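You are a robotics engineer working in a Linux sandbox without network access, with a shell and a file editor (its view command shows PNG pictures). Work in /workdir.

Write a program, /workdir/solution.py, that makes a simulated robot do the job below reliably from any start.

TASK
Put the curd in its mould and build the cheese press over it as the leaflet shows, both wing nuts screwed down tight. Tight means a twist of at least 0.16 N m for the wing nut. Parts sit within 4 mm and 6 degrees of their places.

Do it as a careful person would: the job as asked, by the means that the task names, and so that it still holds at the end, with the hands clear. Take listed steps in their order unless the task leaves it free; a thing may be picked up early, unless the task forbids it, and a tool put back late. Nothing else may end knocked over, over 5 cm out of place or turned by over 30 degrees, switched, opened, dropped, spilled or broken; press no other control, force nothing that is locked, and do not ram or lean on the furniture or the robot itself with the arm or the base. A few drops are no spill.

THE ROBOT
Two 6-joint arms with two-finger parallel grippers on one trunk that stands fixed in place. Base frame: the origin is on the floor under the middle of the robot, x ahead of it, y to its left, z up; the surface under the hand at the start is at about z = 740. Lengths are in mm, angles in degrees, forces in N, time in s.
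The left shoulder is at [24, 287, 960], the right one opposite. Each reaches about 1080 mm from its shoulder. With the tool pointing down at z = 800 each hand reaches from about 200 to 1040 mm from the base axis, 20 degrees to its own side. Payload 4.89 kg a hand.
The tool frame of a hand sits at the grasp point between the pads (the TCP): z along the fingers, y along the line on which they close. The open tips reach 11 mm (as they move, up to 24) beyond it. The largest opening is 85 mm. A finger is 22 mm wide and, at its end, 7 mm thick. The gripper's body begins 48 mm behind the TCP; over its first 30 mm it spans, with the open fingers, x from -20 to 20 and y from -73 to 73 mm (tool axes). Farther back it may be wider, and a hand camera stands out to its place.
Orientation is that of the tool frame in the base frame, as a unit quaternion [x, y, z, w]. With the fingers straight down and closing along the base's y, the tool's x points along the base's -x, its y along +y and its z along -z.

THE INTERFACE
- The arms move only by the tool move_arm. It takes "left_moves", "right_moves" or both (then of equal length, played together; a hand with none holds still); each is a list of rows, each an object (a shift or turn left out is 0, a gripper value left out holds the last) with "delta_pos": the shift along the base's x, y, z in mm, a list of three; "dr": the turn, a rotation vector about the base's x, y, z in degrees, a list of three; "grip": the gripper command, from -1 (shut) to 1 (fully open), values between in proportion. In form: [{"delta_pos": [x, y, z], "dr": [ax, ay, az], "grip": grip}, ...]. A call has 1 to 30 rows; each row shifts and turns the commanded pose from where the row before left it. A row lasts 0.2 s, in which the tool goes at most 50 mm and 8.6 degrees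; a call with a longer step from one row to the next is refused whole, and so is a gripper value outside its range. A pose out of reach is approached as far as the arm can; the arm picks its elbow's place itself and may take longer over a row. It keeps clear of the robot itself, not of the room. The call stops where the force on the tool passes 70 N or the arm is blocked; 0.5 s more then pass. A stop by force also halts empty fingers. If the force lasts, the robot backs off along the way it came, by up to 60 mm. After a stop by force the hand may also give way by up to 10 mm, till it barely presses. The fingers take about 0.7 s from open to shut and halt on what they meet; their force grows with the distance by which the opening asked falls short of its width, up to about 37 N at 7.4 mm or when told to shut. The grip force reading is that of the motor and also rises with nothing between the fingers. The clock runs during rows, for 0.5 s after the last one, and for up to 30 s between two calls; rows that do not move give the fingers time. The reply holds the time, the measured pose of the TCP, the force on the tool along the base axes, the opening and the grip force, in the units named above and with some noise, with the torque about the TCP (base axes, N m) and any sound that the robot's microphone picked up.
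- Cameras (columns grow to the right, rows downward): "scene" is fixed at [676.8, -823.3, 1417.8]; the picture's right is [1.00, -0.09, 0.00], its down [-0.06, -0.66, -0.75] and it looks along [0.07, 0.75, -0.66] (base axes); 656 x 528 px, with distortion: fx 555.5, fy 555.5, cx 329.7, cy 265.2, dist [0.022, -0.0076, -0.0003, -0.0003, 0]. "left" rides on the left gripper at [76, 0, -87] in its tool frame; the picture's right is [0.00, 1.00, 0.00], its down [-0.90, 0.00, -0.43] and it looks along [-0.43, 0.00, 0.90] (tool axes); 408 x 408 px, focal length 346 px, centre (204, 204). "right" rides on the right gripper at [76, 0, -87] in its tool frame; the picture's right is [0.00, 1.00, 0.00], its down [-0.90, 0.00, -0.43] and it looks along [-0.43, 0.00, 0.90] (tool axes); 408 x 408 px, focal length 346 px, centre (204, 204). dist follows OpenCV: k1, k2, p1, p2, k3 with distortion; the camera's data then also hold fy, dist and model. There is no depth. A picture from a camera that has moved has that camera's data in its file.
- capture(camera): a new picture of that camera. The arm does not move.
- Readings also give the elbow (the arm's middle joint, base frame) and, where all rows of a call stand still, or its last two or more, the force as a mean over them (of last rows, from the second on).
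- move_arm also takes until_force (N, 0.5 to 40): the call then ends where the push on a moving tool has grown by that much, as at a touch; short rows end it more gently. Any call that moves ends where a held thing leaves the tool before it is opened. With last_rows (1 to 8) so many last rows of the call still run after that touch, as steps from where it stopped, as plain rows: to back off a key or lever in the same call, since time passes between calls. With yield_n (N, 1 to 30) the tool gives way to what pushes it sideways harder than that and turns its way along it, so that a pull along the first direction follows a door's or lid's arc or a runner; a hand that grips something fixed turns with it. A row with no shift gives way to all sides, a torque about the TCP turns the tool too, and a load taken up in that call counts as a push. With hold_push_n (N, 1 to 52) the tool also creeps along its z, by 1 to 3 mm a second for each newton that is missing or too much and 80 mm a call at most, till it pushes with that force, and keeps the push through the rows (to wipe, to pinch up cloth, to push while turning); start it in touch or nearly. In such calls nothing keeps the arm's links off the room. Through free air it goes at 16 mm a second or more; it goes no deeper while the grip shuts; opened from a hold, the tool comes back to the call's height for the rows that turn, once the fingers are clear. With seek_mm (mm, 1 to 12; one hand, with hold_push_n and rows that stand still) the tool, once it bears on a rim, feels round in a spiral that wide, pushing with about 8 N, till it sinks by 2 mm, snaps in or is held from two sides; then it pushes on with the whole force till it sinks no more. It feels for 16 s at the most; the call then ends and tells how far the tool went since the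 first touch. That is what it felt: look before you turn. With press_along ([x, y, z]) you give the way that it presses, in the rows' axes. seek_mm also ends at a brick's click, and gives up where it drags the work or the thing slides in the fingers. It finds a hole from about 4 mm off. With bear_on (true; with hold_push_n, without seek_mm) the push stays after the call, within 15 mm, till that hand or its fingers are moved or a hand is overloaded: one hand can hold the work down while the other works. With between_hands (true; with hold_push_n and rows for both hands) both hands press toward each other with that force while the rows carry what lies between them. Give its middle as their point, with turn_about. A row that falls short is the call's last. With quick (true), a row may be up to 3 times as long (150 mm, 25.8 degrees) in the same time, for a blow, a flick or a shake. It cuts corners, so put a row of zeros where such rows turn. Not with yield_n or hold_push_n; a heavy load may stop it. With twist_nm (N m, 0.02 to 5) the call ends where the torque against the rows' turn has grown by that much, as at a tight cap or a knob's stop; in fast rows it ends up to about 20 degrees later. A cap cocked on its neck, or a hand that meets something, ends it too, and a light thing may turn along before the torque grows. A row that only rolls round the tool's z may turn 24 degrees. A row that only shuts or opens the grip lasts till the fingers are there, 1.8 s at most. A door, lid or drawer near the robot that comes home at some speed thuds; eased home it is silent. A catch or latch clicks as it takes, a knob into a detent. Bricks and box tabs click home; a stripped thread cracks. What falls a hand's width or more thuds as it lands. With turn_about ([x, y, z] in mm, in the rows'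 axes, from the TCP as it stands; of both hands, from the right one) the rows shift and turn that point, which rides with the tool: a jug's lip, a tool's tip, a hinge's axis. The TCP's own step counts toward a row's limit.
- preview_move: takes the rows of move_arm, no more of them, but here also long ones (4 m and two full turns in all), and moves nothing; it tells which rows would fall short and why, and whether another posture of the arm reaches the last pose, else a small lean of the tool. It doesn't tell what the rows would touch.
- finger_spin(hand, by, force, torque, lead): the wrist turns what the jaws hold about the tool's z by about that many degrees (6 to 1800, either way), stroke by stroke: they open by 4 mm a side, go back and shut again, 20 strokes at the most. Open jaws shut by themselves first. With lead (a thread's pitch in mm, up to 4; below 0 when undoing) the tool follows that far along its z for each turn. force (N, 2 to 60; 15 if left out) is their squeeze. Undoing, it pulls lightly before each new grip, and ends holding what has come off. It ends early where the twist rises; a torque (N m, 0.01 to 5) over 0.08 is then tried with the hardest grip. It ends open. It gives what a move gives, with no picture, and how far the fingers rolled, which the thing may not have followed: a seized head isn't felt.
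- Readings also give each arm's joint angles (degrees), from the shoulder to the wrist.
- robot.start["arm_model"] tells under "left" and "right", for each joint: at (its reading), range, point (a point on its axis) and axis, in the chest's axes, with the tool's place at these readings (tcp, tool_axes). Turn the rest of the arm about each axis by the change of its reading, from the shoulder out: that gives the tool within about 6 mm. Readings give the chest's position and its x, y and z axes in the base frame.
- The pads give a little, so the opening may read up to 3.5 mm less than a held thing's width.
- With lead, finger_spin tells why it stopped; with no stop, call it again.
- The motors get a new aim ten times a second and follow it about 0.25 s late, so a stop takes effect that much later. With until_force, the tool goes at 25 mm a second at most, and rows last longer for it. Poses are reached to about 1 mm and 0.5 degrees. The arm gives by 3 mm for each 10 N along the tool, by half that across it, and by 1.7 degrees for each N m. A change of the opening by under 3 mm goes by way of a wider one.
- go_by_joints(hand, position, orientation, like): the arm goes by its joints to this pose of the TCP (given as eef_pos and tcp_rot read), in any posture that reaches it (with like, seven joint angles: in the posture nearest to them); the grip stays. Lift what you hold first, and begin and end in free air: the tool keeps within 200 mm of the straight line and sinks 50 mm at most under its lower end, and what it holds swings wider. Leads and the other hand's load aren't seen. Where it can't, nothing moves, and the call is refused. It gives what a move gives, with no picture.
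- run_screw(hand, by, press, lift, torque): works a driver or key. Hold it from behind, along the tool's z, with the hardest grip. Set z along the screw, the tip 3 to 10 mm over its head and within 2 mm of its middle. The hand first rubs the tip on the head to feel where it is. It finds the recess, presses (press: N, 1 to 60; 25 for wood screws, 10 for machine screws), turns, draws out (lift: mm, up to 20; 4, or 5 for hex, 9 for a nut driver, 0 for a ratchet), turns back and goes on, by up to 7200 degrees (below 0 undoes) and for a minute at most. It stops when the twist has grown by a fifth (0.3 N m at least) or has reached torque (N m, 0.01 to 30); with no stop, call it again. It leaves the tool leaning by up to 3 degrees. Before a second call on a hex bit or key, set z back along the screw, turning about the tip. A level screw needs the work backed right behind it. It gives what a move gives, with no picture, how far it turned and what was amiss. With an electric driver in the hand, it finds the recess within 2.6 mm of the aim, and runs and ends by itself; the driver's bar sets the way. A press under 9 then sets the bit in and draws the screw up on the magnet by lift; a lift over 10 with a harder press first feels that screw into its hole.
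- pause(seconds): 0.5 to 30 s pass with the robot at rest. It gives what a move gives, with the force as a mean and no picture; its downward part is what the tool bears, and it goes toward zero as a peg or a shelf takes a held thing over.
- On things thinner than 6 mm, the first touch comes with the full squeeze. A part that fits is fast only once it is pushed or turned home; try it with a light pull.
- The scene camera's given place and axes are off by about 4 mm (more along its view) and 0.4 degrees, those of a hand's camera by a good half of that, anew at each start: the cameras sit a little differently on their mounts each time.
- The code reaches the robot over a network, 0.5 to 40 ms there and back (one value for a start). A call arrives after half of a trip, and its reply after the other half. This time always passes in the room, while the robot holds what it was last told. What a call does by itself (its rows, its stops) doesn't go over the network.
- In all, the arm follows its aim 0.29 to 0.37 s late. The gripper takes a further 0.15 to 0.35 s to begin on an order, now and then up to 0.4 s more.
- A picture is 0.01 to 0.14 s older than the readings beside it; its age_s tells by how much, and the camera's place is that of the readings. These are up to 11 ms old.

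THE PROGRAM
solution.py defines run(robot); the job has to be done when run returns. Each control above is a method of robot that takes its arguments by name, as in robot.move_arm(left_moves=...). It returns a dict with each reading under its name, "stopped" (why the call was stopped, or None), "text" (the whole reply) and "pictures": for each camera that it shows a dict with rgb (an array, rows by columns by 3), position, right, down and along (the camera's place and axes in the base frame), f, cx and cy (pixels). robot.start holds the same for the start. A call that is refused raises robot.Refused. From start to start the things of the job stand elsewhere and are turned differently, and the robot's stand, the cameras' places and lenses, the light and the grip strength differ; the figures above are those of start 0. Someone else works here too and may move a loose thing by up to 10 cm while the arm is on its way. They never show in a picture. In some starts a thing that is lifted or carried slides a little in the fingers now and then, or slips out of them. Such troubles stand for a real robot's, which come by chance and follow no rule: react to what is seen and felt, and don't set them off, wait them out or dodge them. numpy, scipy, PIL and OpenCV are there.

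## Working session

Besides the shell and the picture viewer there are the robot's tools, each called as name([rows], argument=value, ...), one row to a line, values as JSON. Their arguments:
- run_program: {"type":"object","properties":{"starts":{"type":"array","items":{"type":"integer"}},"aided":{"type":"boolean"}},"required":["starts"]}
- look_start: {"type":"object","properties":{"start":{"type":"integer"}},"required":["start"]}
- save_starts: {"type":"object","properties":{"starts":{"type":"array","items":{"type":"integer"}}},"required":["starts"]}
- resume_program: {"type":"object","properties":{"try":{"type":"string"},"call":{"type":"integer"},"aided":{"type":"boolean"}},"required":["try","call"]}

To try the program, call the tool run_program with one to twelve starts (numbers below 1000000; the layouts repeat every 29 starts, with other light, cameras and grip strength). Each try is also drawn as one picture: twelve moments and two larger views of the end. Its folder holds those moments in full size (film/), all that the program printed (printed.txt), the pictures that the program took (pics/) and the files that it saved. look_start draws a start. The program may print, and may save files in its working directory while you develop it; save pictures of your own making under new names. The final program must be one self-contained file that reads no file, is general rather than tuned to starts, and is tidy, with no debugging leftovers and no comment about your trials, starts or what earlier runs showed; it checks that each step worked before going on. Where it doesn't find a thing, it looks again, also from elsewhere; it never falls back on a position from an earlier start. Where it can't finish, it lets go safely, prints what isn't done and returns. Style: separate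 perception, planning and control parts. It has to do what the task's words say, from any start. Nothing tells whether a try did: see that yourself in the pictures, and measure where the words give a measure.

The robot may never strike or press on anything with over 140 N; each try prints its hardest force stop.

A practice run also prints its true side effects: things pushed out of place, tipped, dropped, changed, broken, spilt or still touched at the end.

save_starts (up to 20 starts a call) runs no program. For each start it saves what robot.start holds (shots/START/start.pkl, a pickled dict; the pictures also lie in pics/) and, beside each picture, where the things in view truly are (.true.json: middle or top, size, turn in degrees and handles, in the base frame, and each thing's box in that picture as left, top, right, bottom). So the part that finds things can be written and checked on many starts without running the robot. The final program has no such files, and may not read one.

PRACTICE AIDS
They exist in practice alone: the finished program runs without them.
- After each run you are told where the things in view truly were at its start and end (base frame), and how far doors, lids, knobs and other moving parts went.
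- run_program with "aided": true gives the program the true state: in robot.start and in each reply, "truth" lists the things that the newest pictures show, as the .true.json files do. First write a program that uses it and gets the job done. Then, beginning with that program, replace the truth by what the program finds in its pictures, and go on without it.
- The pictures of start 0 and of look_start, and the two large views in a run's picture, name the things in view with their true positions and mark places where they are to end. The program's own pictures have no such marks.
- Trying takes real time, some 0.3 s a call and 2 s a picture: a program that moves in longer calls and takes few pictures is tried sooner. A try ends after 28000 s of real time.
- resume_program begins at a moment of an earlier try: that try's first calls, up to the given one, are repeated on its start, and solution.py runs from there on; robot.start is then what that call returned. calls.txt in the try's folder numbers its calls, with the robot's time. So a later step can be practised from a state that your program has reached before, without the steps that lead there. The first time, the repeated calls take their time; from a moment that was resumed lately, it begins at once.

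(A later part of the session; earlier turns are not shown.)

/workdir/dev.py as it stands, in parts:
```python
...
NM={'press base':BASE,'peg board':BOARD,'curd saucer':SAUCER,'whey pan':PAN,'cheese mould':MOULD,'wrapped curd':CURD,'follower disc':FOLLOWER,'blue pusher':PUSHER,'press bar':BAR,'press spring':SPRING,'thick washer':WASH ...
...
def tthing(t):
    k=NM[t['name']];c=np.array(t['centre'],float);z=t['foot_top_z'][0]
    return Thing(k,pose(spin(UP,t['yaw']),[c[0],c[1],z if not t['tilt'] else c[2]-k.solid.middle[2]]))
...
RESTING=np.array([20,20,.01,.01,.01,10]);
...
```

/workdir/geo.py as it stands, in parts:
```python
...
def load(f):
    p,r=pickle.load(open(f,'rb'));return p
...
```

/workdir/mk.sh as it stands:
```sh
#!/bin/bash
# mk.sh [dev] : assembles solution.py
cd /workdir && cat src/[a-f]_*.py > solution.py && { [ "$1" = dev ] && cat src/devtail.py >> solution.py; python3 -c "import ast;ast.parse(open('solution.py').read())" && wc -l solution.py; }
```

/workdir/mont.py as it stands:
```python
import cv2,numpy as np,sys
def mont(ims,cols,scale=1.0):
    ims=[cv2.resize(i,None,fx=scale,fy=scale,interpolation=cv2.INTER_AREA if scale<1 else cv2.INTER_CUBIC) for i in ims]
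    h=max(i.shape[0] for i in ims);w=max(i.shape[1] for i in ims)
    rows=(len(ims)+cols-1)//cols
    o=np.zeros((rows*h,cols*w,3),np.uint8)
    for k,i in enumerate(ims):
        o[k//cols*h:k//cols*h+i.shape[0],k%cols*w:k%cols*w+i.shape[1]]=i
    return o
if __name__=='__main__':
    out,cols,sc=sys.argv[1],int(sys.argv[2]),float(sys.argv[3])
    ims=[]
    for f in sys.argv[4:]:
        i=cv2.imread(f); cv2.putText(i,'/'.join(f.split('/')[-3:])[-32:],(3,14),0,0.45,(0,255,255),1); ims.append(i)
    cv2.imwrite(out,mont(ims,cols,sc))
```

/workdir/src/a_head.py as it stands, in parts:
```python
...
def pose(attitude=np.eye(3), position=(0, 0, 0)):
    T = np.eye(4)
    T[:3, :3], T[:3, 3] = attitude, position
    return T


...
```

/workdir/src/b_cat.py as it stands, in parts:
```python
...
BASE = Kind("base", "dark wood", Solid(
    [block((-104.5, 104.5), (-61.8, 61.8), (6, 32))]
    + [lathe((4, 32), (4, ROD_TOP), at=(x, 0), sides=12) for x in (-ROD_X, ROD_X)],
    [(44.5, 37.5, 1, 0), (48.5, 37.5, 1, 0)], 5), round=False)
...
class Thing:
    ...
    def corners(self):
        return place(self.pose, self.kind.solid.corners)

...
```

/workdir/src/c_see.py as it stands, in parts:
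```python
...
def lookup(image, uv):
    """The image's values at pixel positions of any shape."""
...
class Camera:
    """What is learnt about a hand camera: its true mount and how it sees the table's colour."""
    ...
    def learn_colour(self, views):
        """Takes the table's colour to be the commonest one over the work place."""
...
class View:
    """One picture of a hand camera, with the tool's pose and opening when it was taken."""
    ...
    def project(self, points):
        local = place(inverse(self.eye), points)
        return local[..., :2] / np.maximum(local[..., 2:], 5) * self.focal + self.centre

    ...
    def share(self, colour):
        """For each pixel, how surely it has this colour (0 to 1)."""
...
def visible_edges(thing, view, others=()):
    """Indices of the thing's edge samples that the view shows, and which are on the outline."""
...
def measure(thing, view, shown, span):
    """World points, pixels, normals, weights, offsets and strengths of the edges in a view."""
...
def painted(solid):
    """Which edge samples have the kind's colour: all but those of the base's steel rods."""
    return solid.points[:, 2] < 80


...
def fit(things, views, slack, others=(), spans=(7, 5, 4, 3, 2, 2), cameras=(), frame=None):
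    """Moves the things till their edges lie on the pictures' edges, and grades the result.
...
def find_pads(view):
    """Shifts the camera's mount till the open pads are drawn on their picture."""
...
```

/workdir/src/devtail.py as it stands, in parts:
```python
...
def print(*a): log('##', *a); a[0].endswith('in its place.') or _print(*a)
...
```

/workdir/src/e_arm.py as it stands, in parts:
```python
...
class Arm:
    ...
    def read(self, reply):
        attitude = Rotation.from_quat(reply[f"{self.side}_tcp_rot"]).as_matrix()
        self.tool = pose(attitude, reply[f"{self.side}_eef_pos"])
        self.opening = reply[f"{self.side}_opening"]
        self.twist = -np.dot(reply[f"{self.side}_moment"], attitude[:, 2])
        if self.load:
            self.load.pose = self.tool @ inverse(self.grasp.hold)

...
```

```bash
cd /workdir && cat src/c_tfind.py
```

```text
CHANCE = np.random.default_rng(0)
IN_PLANE = np.array([1, 1, 0, 0, 0, 1])
CELL = 3.0
AREA = np.dstack(np.meshgrid(np.arange(380, 1250, CELL), np.arange(-720, 780, CELL), [TABLE],
                             indexing="ij"))


def best_of(things):
    return max(things, key=lambda thing: thing.quality)


def colour_at(points, views, colour):
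    """The mean share of the colour at the points' pixels, and how many views show each point."""
    total, count = 0.0, 0.0
    for view in views:
        uv = view.project(points)
        shown = lookup(view.clear, uv)
        total, count = total + shown * lookup(view.share(colour), uv), count + shown
    return total / np.maximum(count, 0.5), count


def footprint(corners, shape, origin):
    """The cells of a grid that lie under a convex piece."""
    cells = np.zeros(shape, np.uint8)
    sixteenths = 16 * (corners[:, 1::-1] - origin[1::-1]) / CELL
    outline = cv2.convexHull(sixteenths.round().astype(np.int32))
    return cv2.fillConvexPoly(cells, outline, 1, shift=4) > 0


def spot(kind, views, allowed, raised=0.0):
    """The upright poses where the views show most of the kind's colour and shape, best first."""
    body = kind.solid.pieces[0]
    picture, _ = colour_at(AREA + UP * (raised + body[:, 2].max()), views, kind.colour)
    size = int(np.linalg.norm(body[:, :2], axis=1).max() / CELL) + 7
    yaws = np.arange(0, 180, 180 if kind.round or kind is NUT else 4)
    scores = []
    for yaw in yaws:
        inside = footprint(body @ spin(UP, yaw).T, (2 * size + 1,) * 2, -size * CELL * FLAT)
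        distance = CELL * ndimage.distance_transform_edt(~inside)
        around = (distance > 6) & (distance < 18)
        stamp = inside / inside.sum() - around / around.sum()
        scores.append(cv2.filter2D(picture.astype(np.float32), -1, stamp))
    best, yaw = np.max(scores, axis=0) * allowed, yaws[np.argmax(scores, axis=0)]
    peaks = np.argwhere((best == ndimage.maximum_filter(best, 9)) & (best > 0.08))
    return [Thing(kind, pose(spin(UP, yaw[cell]), AREA[cell] + UP * raised), best[cell])
            for cell in sorted(map(tuple, peaks), key=lambda cell: -best[cell])]


def support(kind, attitudes, middles, view, width):
    """For many poses at once: how many of the edges the view bears out, less those it doesn't."""
    solid = kind.solid
    eyes = np.einsum("nji,nj->ni", attitudes, view.eye[:3, 3] - middles) + solid.middle
    outline, crease = solid.edges_seen(eyes)
    used = painted(solid) & (np.arange(len(solid.points)) % 2 == 0)
    n, s = np.nonzero((outline | crease) & used)
    own = np.stack([solid.points - solid.middle, solid.tangents, solid.outward], axis=2)
    points, tangents, outward = np.moveaxis(attitudes[n] @ own[s], 2, 0)
    uv, normals, scale = view.across(points + middles[n], tangents, outward)
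    inner, outer = uv - width * normals, uv + width * normals
    inside, outside = lookup(view.texture, inner), lookup(view.texture, outer)
    contrast = np.linalg.norm(inside - outside, axis=1) / (np.maximum(inside, outside)[:, 0] + 25)
    contrast = np.minimum(contrast / 0.35, 1)
    within, without = (lookup(view.share(kind.colour), side) for side in (inner, outer))
    merit = np.where(outline[n, s], (0.3 + within) * contrast + within * (1 - without) - 0.9,
                     0.5 * np.maximum(within, without) * contrast - 0.17)
    return np.bincount(n, merit * solid.lengths[s] * scale * lookup(view.clear, uv), len(middles))


def sift(kind, views, attitudes, middles, freedom, breadth):
    """Improves a crowd of guessed poses in rounds; gives the best few that differ, as Things."""
    size = kind.solid.radius
    views = [view for view in views if view.shows(middles.mean(axis=0), size + 20)]
    for step, width in ((1.0, 4), (0.6, 3), (0.4, 2.5), (0.25, 2), (0.0, 2)):
        lowest = (attitudes[:, 2] @ (kind.solid.corners - kind.solid.middle).T).min(axis=1)
        middles[:, 2] = np.maximum(middles[:, 2], TABLE - 1 - lowest)
        merit = np.zeros(len(middles))
        for view, first in product(views, range(0, len(middles), 2000)):
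            batch = slice(first, first + 2000)
            merit[batch] += support(kind, attitudes[batch], middles[batch], view, width)
        leaders, order = [], np.argsort(-merit)
        while len(order) and len(leaders) < breadth:
            leaders.append(order[0])
            alike = np.abs(np.einsum("nij,ij->nj", attitudes[order], attitudes[order[0]]))
            order = order[(alike[:, 2 * kind.round:].min(axis=1) < 0.98)
                          | (np.linalg.norm(middles[order] - middles[order[0]], axis=1) > size / 2)]
        chosen = np.repeat(leaders, 40)
        noise = CHANCE.normal(size=(len(chosen), 6)) * step * freedom
        noise[::40] = 0
        attitudes = Rotation.from_rotvec(noise[:, 3:] * 4.5 / size).as_matrix() @ attitudes[chosen]
        middles = middles[chosen] + noise[:, :3] * (1.5 + size / 25)
    return [Thing(kind, pose(attitude, middle - attitude @ kind.solid.middle))
            for attitude, middle in zip(attitudes[::40], middles[::40])]


def locate(guess, views, others=()):
    """The upright pose near a rough guess that best explains the views."""
    reach = np.linspace(-1, 1, 15) * min(guess.kind.solid.radius, 20)
    middles = guess.middle + block(reach, reach, (0,))
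    attitudes = np.repeat([guess.pose[:3, :3]], len(middles), axis=0)
    thing = sift(guess.kind, views, attitudes, middles, IN_PLANE, 2)[0]
    fit([thing], views, RESTING, others, spans=(4, 3, 2, 2))
    return thing


def relocate(base, riders, views, others):
    """The base after a push or a turn, partly hidden by the things that ride on it."""
    reach = np.arange(-100, 101, 10)
    crowd = block(reach, reach, range(-60, 61, 6))
    attitudes = np.array([spin(UP, yaw) for yaw in crowd[:, 2]]) @ base.pose[:3, :3]
    options = sift(BASE, views, attitudes, base.middle + crowd * FLAT, IN_PLANE, 6)
    for option in options:
        move = option.pose @ inverse(base.pose)
        moved = [Thing(rider.kind, move @ rider.pose) for rider in riders]
        fit([option], views, RESTING, moved + [other for other in others if other not in riders])
    return best_of(options)


def orient(kind, views, near, others=()):
    """The pose, however it lies, that best explains the views of a thing somewhere near a point."""
    reach = np.linspace(-1, 1, 25) * (25 + kind.solid.radius / 2)
    points = block(near[0] + reach, near[1] + reach, near[2] + reach / 1.5)
    points = points[points[:, 2] > TABLE + 2]
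    share, count = colour_at(points, views, kind.colour)
    odds = (share * count) ** 8 + 1e-9
    middles = points[CHANCE.choice(len(points), 6000, p=odds / odds.sum())]
    attitudes = Rotation.random(len(middles), random_state=CHANCE).as_matrix()
    upright = Rotation.from_rotvec(np.outer(CHANCE.uniform(0, np.pi, 1000), UP)).as_matrix()
    things = sift(kind, views, attitudes, middles, np.ones(6), 40)[:16]
    things += sift(kind, views, upright, middles[:1000], np.array([1, 1, 1, 0.5, 0.5, 1]), 8)[:4]
    for thing in things:
        fit([thing], views, LOOSE, others, spans=(4, 3, 3, 2, 2))
        height = thing.corners[:, 2].min() - TABLE
        afloat = height > 4 and all(thing.gap(other, 4) >= 4 for other in others)
        thing.quality -= 0.04 * max(0, -2.5 - height) + 0.15 * afloat
    return best_of(things)


def recognise(guess, views, others=()):
    """The pose of a thing that stands or lies near the guess; exactly upright if it is about so."""
    kind = guess.kind
    if kind is BASE:
        return locate(guess, views, others)
    thing = orient(kind, views, guess.middle, others)
    if kind.reversible and thing.tilt > 90:
        thing.pose = thing.flipped
    standing = [locate(guess, views, others)]
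    if thing.tilt < 15:
        upright = Thing(kind, levelled(thing.pose, thing.middle))
        fit([upright], views, UPRIGHT, others, spans=(3, 2, 2))
        off = min(TABLE + LEVELS - upright.pose[2, 3], key=abs)
        if abs(off) < 3:
            upright.pose = shifted(upright.pose, off * UP)
            fit([upright], views, RESTING, others, spans=(2, 2))
        standing.append(upright)
    best = best_of(standing)
    return best if best.quality > thing.quality - 0.04 else thing


def levelled(T, about, leaving=0.0):
    """The pose T turned the shortest way till its z axis is upright, or as far off as is left."""
    axis = np.cross(T[:3, 2], UP) + 1e-6 * T[:3, 0]
    return turned(T, spin(axis, max(0.0, angle(T[:3, 2], UP) - leaving)), about)


class Bench:
    """What stands where: the table top, the things on it, and room left by whatever else is there.

    The maps are over the cells of AREA; inland and room are distances from the table's edge and
    from the fixtures, such as the leaflet, of which only the ground plan is known.
    """

    def __init__(self, views):
        green = [colour_at(AREA, [view], "table")[0] for view in views]
        self.bare = np.max(green, axis=0) > 0.5
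        patches, _ = ndimage.label(ndimage.binary_opening(self.bare, iterations=3))
        largest = patches == np.argmax(np.bincount(patches.ravel())[1:]) + 1
        top = footprint(AREA[largest], largest.shape, AREA[0, 0])
        self.inland = CELL * ndimage.distance_transform_edt(top)
        self.room = np.full(top.shape, 1000.0)
        self.wall = AREA[top][:, 1].max() + 80  # a wall runs along the table's left end
        self.things = []
        self.failed_grasps = []

    def all_of(self, kind):
        return [thing for thing in self.things if thing.kind is kind]

    @property
    def usable(self):
        """The map of the table top that is within the arms' reach and clear of the fixtures."""
        return (self.inland > 6) & (self.room > 12) & (AREA[..., 0] < 1100)

    def admits(self, guess):
        """Whether a thing can be at this place, and no known one accounts for it already."""
        def inside(a, b):
            if a.kind.solid.mouth and a.kind.colour != b.kind.colour:
                return False
            body = a.kind.solid.planes[0]
            return (body[:, :3] @ place(inverse(a.pose), b.middle) + body[:, 3]).max() < 2

        def same(a, b):
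            return a.kind is b.kind and np.linalg.norm(a.middle - b.middle) < 15

        taken = any(inside(thing, guess) or inside(guess, thing) or same(thing, guess)
                    for thing in self.things if thing.kind is not PEG)
        return self.at(self.usable, guess.middle) and not taken

    def fresh_guesses(self, kind, views):
        """Places that look like this kind of thing, leaving out known things of its colour."""
        alike = [thing for thing in self.things
                 if thing.kind.colour == kind.colour and kind is not BASE]
        return spot(kind, [view.without(alike) for view in views], self.usable)

    def enter_standing(self, wanted, views):
        """Adds the best finds among things that stand upright, up to the wanted numbers."""
        finds = []
        for kind, count in wanted.items():
            if len(self.all_of(kind)) < count:
                guesses = spot(kind, views, self.usable, PEG_SHOULDER * (kind is WASHER))
                finds += [locate(guess, views) for guess in guesses[:3 + 2 * count]]
        for thing in sorted(finds, key=lambda thing: -thing.quality):
            needed = len(self.all_of(thing.kind)) < wanted[thing.kind]
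            sure = thing.quality > (0.62 if thing.kind is WASHER else 0.46)
            if needed and sure and self.admits(thing):
                self.things.append(thing)

    def enter_fixtures(self, views):
        """Adds the board's pegs, and marks as fixtures all large things that have no name."""
        for board in self.all_of(BOARD):
            self.things += [Thing(PEG, pose(position=at)) for at in place(board.pose, PEG_PLACES)]
        _, count = colour_at(AREA, [view.without(self.things) for view in views], "table")
        odd = (count > 0.5) & ~self.bare & (self.inland > 0)
        cores = CELL * ndimage.distance_transform_edt(odd) > 21
        if cores.any():
            self.room = CELL * ndimage.distance_transform_edt(~cores) - 24

    def at(self, chart, points):
        """The values of one of the maps under these points."""
        cells = np.round((points[..., :2] - AREA[0, 0, :2]) / CELL).astype(int)
        return chart[tuple(np.moveaxis(np.clip(cells, 0, np.array(chart.shape) - 1), -1, 0))]

    def room_at(self, points):
        """How far points are from the wall and from the fixtures, which are low and lean back."""
        heights = points[:, 2] - TABLE
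        room = self.at(self.room, points - 0.45 * heights[:, None] * X)
        return np.minimum(np.maximum(room, heights - 290), self.wall - points[:, 1])


def refit(thing, views, others):
    """A thing that should be about where it was, as the views show it."""
    others = [other for other in others if other is not thing]
    slack = RESTING if thing.tilt < 0.5 else LOOSE / 10

    def fitted(shift):
        option = Thing(thing.kind, shifted(thing.pose, shift))
        fit([option], views, slack, others, spans=(6, 4, 3, 2, 2))
        return option

    unmoved = fitted(np.zeros(3))
    if unmoved.quality > 0.55:
        return unmoved
    moved = best_of(fitted(4 * heading(way)) for way in range(0, 360, 60))
    return moved if moved.quality > 0.6 else unmoved


def shows_top(thing, view):
    """Whether the view has the colour of a round thing all over the middle of its top."""
    radius, _, height = thing.kind.solid.half
    top = place(thing.pose, lathe((0.2 * radius, 2 * height), (0.45 * radius, 2 * height)))
    return colour_at(top, [view], thing.kind.colour)[0].mean() > 0.33


def refit_held(thing, view, others):
    """The held thing as the view shows it: slid down between the pads, or clearly askew there."""
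    others = [other for other in others if other is not thing]
    pads = view.tool @ pose(position=(0, 0, 16))
    options = []
    for slide in range(0, 16, 3):
        option = Thing(thing.kind, shifted(thing.pose, slide * view.tool[:3, 2]))
        fit([option], [view], SLIDING, others, spans=(4, 3, 2), frame=pads)
        option.quality -= 0.006 * slide
        options.append(option)
    slid = best_of(options)
    askew = Thing(thing.kind, slid.pose)
    fit([askew], [view], SHIFTING, others, frame=pads)
    difference = np.linalg.norm(askew.corners - slid.corners, axis=1).max()
    if askew.quality > slid.quality + 0.1 and difference > 4:
        return askew
    return Thing(thing.kind, slid.pose, max(slid.quality, askew.quality))
```

```bash
cd /workdir && export OMP_NUM_THREADS=1 OPENBLAS_NUM_THREADS=1 && ./mk.sh && awk 'length>100' solution.py; cat dev.py | head -30; (python3 tmp/mock.py 0 4 19 > tmp/m1.txt 2>&1 &) ; python3 tmp/mock.py 13 18 7 > tmp/m2.txt 2>&1; sleep 20; cat tmp/m1.txt tmp/m2.txt | cut -c1-420
```

```text
2028 solution.py
import glob,json,pickle,time,sys
for _f in sorted(glob.glob('/workdir/src/[a-f]_*.py')): exec(compile(open(_f).read(),_f,'exec'))
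from mont import mont
def wrap(degrees, period=360): return (degrees + period / 2) % period - period / 2
np.set_printoptions(precision=2,suppress=True,linewidth=200)
NM={'press base':BASE,'peg board':BOARD,'curd saucer':SAUCER,'whey pan':PAN,'cheese mould':MOULD,'wrapped curd':CURD,'follower disc':FOLLOWER,'blue pusher':PUSHER,'press bar':BAR,'press spring':SPRING,'thick washer':WASHER,'wing nut':NUT}
def mount_of(f,p):
    import re,os
    lay=int(re.search(r'start(\d+)',f).group(1));n=os.path.basename(f)
    h='left' if n[:3] in('svL',) or n[:4]=='call' or n[:3] in('pan','mou','cur','fol','pus') else 'right'
    if not os.path.exists(f'/workdir/shots/{lay}/start.pkl'): return MOUNT
    d=pickle.load(open(f'/workdir/shots/{lay}/start.pkl','rb'));q=d['pictures'][h]
    return inverse(pose(Rotation.from_quat(d[h+'_tcp_rot']).as_matrix(),d[h+'_eef_pos']))@pose(Rotation.from_matrix(np.stack([q['right'],q['down'],q['along']],1)).as_matrix(),q['position'])
def oldview(f,cam,w=85):
    p=pickle.load(open(f,'rb'))[0];C=pose(np.stack([p['right'],p['down'],p['along']],1),p['position'])
    v=View(p,cam,pose(Rotation.from_matrix(C[:3,:3]).as_matrix(),C[:3,3])@inverse(MOUNT),w);v.name=f;return v
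def tthing(t):
    k=NM[t['name']];c=np.array(t['centre'],float);z=t['foot_top_z'][0]
    return Thing(k,pose(spin(UP,t['yaw']),[c[0],c[1],z if not t['tilt'] else c[2]-k.solid.middle[2]]))
def dataset(d):
    cl,cr=Camera(),Camera()
    sv=[oldview(f'{d}/sv{h}{k}.pkl',c) for h,c in(('L',cl),('R',cr)) for k in range(4)]
    cl.learn_colour(sv[:4]);cr.learn_colour(sv[4:])
    cal=[oldview(f'{d}/cal{h}{k}.pkl',c) for h,c in(('l',cl),('r',cr)) for k in range(3)]
    tr=[t for t in json.load(open(d+'/truth.json')) if t['name'] in NM]
    return cl,cr,sv,cal,tr
def draw(v,things,others=(),s=2,box=None,mask=True):
    im=(255*(v.rgb[:,:,::-1]/255)**(1/1.4)).astype(np.uint8);im=cv2.resize(im,None,fx=s,fy=s,interpolation=cv2.INTER_CUBIC)
    if mask:
        cs,_=cv2.findContours(cv2.resize(v.clear,None,fx=s,fy=s).astype(np.uint8),cv2.RETR_LIST,cv2.CHAIN_APPROX_NONE);cv2.drawContours(im,cs,-1,(255,128,0),1)
0 cpu 16 sim 1045 calls 460 pics 87 panL moulL curdL follL pushL barR spriR spriR[g3.0] barR washR washR nutR nutR(t118,l48,w42) >10 nutL OK []
4 cpu 24 sim 1111 calls 482 pics 93 panL moulL curdL follL pushL barR spriL spriL(t0,l30,w18) >0 spriL nutR >0 barR washR washR nutL nutR OK []
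19 cpu 24 sim 1224 calls 541 pics 111 panL moulL curdL follL pushL barR[g1.0] spriR spriR(t89,l30,w18) >0 spriR nutR(t92,l0,w19) >90 barR washR washR nutR(t118,l0,w23) >118 nutR(t90,l11,w42) >20 nutL nutR(t118,l48,w42) >10 nutR OK []
13 cpu 31 sim 1484 calls 630 pics 134 baseL panL moulL curdL follL pushL barR >0 barL spriL(t0,l50,w18) >0 spriL spriR >0 spriL barR >0 barL washR >0 washL washR >0 washL nutR(t0,l10,w16) >0 nutL nutR >0 nutL OK []
18 cpu 27 sim 1283 calls 549 pics 111 panL moulL curdR follL(t0,l20,w14) >0 follL pushL barR spriR spriL(t0,l50,w18) >0 spriL barR(t0,l20,w32) >0 barR washR washR >0 washL nutR nutL(t118,l38,w42) >20 nutL OK []
7 cpu 16 sim 1089 calls 471 pics 92 baseL panL moulL curdL follL pushL barR spriR spriL barR washR washR nutR[g2.2] nutR(t0,l10,w16) >0 nutR OK []
```

```bash
cd /workdir && ls shots/2000 shots/2000/pics && python3 -c "
import json
d=json.load(open('shots/2000/pics/000_left.true.json'))
print(type(d)); print(json.dumps(d)[:900])
"; cat tmp/sv.py
```

```text
shots/2000:
pics
start.pkl

shots/2000/pics:
000_left.json
000_left.png
000_left.true.json
000_right.json
000_right.png
000_right.true.json
000_scene.json
000_scene.png
000_scene.true.json
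<class 'dict'>
{"time_s": 0.0, "things": [{"name": "press base", "centre": [805.0, 62.0, 850.0], "size": [210.0, 124.0, 219.0], "yaw": -90.0, "tilt": 0, "foot_top_z": [740.0, 959.0], "box": [46, 290, 190, 408]}, {"name": "whey pan", "centre": [661.0, 105.0, 751.0], "size": [104.0, 104.0, 21.0], "yaw": 174.0, "tilt": 0, "foot_top_z": [740.0, 761.0], "box": [86, 199, 178, 278]}, {"name": "cheese mould", "centre": [641.0, 299.0, 777.0], "size": [69.0, 69.0, 74.0], "yaw": -155.0, "tilt": 0, "foot_top_z": [740.0, 814.0], "box": [272, 191, 358, 283]}, {"name": "wrapped curd", "centre": [937.0, 66.0, 767.0], "size": [57.0, 57.0, 54.0], "yaw": 107.0, "tilt": 0, "foot_top_z": [740.0, 794.0], "box": [100, 378, 143, 408]}, {"name": "follower disc", "centre": [743.0, 242.0, 756.0], "size": [59.0, 59.0, 33.0], "yaw": -10.0, "tilt": 0, "foot_top_z": [740.0, 773.0], "box": [225, 271, 272, 312]}, {"name": "blue pusher
"""offline survey check on the first 8 looks of runs"""
exec(open('dev.py').read())
for run in sys.argv[1:]:
    L=[look(run,n)[0] for n in range(1,9)];t0=time.time()
    for part in (L[:4],L[4:]):
        c=Camera()
        for v in part: v.camera=c
        c.learn_colour(part);find_pads(part[0])
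    truth={}
    for v in L:
        for u in v.truth:
            if u['name'] in NM: truth[(u['name'],tuple(u['centre']))]=u
    wanted={k:1 for k in (BASE,BOARD,SAUCER,PAN,MOULD,CURD,FOLLOWER,PUSHER)};wanted.update({BAR:2,WASHER:2})
    b=Bench(L);b.enter_standing(wanted,L);b.enter_fixtures(L);out=[];left=list(truth.values())
    for t in b.things:
        if t.kind is PEG: continue
        c=[u for u in left if NM[u['name']] is t.kind and apart(u['centre'],t.middle)<6]
        if c: left.remove(c[0]);t.quality<0.56 and out.append(f'{t.kind.name}:{t.quality:.2f}')
        else: out.append(f'FALSE {t.kind.name} {t.middle} {t.quality:.2f}')
    for u in left:
        k=NM[u['name']];g=b.fresh_guesses(k,L);r=[i for i,x in enumerate(g) if apart(x.middle,u['centre'])<25]
        if k not in (SPRING,NUT) or not r or r[0]>0: out.append(f"{k.name}#{r[0] if r else 'NONE'}") if not(r and r[0]==1 and k in(SPRING,NUT) and any(NM[w['name']] is k and apart(g[0].middle,w['centre'])<25 for w in left if w is not u)) else 0
        b.things.append(tthing(u))
    print(run,f'{time.time()-t0:.0f}s room min {min(b.at(b.room,np.array(u["centre"])) for u in truth.values()):.0f}',' '.join(out),flush=True)
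```

```bash
cd /workdir && cat > tmp/col.py <<'E'
"""colour check on start pictures"""
exec(open('dev.py').read())
import os
for n in map(int,sys.argv[1:]):
    if not os.path.exists(f'shots/{n}/start.pkl'): continue
    d=pickle.load(open(f'shots/{n}/start.pkl','rb'));line=[]
    for h in('left','right'):
        q=d['pictures'][h];tool=pose(Rotation.from_quat(d[h+'_tcp_rot']).as_matrix(),d[h+'_eef_pos']);c=Camera()
        v=View(q,c,tool,85);c.learn_colour([v]);find_pads(v)
        tr=[t for t in json.load(open(f'shots/{n}/pics/000_{h}.true.json'))['things'] if t['name'] in NM and not t['tilt']]
        th=[tthing(t) for t in tr];out=[]
        for t in th:
            uv=v.project(t.corners if t.kind is not BASE else t.corners[:8])
            if uv.min()<4 or uv.max()>404 or lookup(v.clear,uv).min()<0.5: continue
            fit([t],[v],RESTING,th,spans=(6,4,3,2,2))
            shown,outline=visible_edges(t,v,th)
            if len(shown)<10: continue
            _,uv,nm,w,off,st=measure(t,v,shown,2);ins=lookup(v.share(t.kind.colour),uv-2.5*nm);o=outline&painted(t.kind.solid)[shown]
            col=ins@(w*o)/max(w@o,1e-6)
            if col<0.45 or t.quality<0.45: out.append(f'{t.kind.name}:q{t.quality:.2f},c{col:.2f}')
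        line.append(f'{h[0]} {c.table_colour.round().astype(int)} '+' '.join(out))
    print(n,' | '.join(line),flush=True)
E
export OMP_NUM_THREADS=1 OPENBLAS_NUM_THREADS=1; python3 tmp/col.py $(seq 2000 2019)
```

```text
2000 l [58 72 68]  | r [ 76 103 108] 
2001 l [58 73 70]  | r [73 92 92] 
2002 l [74 92 88]  | r [78 95 94] 
2003 l [65 81 77]  | r [77 99 99] 
2004 l [59 79 79]  | r [75 96 96] 
2005 l [61 79 76]  | r [ 89 111 109] 
2006 l [60 75 68]  | r [ 92 117 114] 
2007 l [60 78 78]  | r [ 75  99 100] 
2008 l [67 84 82]  | r [81 98 97] 
2009 l [62 81 75]  | r [76 98 95] 
2010 l [62 78 75]  | r [ 83 111 114] 
2011 l [65 83 80]  | r [77 98 98] 
2012 l [48 64 63]  | r [ 79 102 103] 
2013 l [70 90 86]  | r [ 79 100  97] 
2014 l [50 65 63] spring:q0.20,c0.25 | r [75 94 93] 
2015 l [73 97 95]  | r [74 95 92] 
2016 l [74 93 90]  | r [70 92 94] 
2017 l [63 83 82]  | r [ 87 112 114] 
2018 l [63 78 73]  | r [ 85 107 104] 
2019 l [58 76 73]  | r [ 97 125 122] 
```

save_starts(starts=[91,3000,3001,3002,3003,3004,3005,3006,3007,3008,3009,3010,3011,3012,3013,3014,3015,3016,3017,3018])

```text
shots/91: start.pkl, pics/000_scene.true.json, pics/000_right.true.json, pics/000_left.true.json
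shots/3000: start.pkl, pics/000_scene.true.json, pics/000_right.true.json, pics/000_left.true.json
shots/3001: start.pkl, pics/000_scene.true.json, pics/000_right.true.json, pics/000_left.true.json
shots/3002: start.pkl, pics/000_scene.true.json, pics/000_right.true.json, pics/000_left.true.json
shots/3003: start.pkl, pics/000_scene.true.json, pics/000_right.true.json, pics/000_left.true.json
shots/3004: start.pkl, pics/000_scene.true.json, pics/000_right.true.json, pics/000_left.true.json
shots/3005: start.pkl, pics/000_scene.true.json, pics/000_right.true.json, pics/000_left.true.json
shots/3006: start.pkl, pics/000_scene.true.json, pics/000_right.true.json, pics/000_left.true.json
shots/3007: start.pkl, pics/000_scene.true.json, pics/000_right.true.json, pics/000_left.true.json
shots/3008: start.pkl, pics/000_scene.true.json, pics/000_right.true.json, pics/000_left.true.json
shots/3009: start.pkl, pics/000_scene.true.json, pics/000_right.true.json, pics/000_left.true.json
shots/3010: start.pkl, pics/000_scene.true.json, pics/000_right.true.json, pics/000_left.true.json
shots/3011: start.pkl, pics/000_scene.true.json, pics/000_right.true.json, pics/000_left.true.json
shots/3012: start.pkl, pics/000_scene.true.json, pics/000_right.true.json, pics/000_left.true.json
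shots/3013: start.pkl, pics/000_scene.true.json, pics/000_right.true.json, pics/000_left.true.json
shots/3014: start.pkl, pics/000_scene.true.json, pics/000_right.true.json, pics/000_left.true.json
shots/3015: start.pkl, pics/000_scene.true.json, pics/000_right.true.json, pics/000_left.true.json
shots/3016: start.pkl, pics/000_scene.true.json, pics/000_right.true.json, pics/000_left.true.json
shots/3017: start.pkl, pics/000_scene.true.json, pics/000_right.true.json, pics/000_left.true.json
shots/3018: start.pkl, pics/000_scene.true.json, pics/000_right.true.json, pics/000_left.true.json
```

```bash
cd /workdir && export OMP_NUM_THREADS=1 OPENBLAS_NUM_THREADS=1; python3 tmp/col.py 91 $(seq 3000 3018); python3 - <<'E'
import cv2,numpy as np
ims=[cv2.imread(f) for f in ['shots/2014/pics/000_left.png','shots/91/pics/000_left.png','shots/91/pics/000_right.png']]
cv2.imwrite('tmp/a.png',np.hstack(ims))
E
```

```text
91 l [85 81 64]  | r [68 87 83] 
3000 l [56 74 71]  | r [ 81 102  99] 
3001 l [69 90 87]  | r [71 90 90] 
3002 l [59 78 73]  | r [ 92 112 104] 
3003 l [56 74 74]  | r [ 78 100 101] 
3004 l [75 97 97]  | r [ 78 101 102] 
3005 l [58 73 69]  | r [68 91 92] 
3006 l [55 71 64]  | r [77 95 89] 
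3007 l [59 77 73]  | r [ 91 116 113] 
3008 l [58 76 68]  | r [73 96 96] 
3009 l [50 65 61]  | r [ 92 115 111] 
3010 l [68 88 86]  | r [ 94 116 118] 
3011 l [54 62 57]  | r [69 87 87] 
3012 l [58 76 71]  | r [75 89 85] 
3013 l [58 77 74]  | r [ 80 106 110] 
3014 l [65 81 75]  | r [ 87 104  99] 
3015 l [66 85 84]  | r [ 71 100 106] 
3016 l [56 70 65]  | r [ 84 106 100] 
3017 l [50 66 64]  | r [ 84 107 108] 
3018 l [53 71 68]  | r [79 98 99] 
```

View /workdir/tmp/a.png

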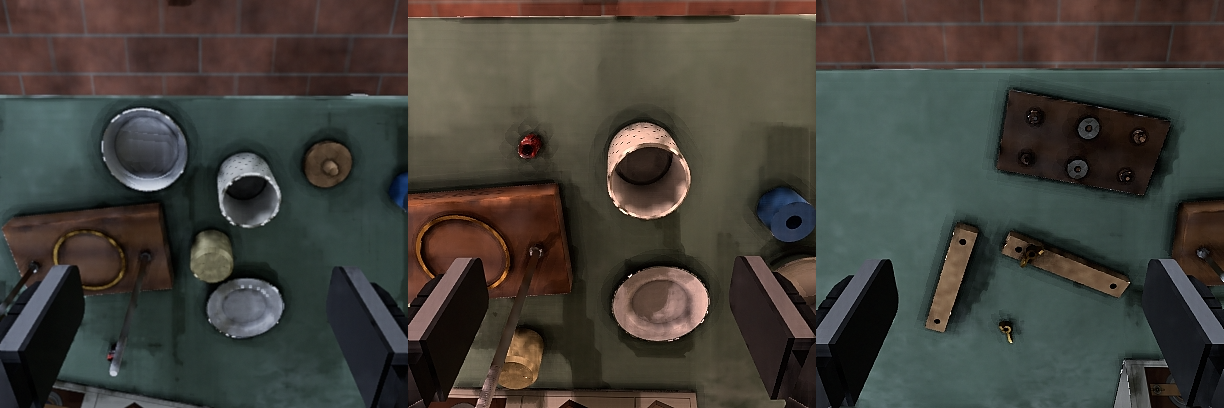

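```bash
cd /workdir && ./mk.sh dev && cp -r src tmp/src_022
```

```text
2090 solution.py
```

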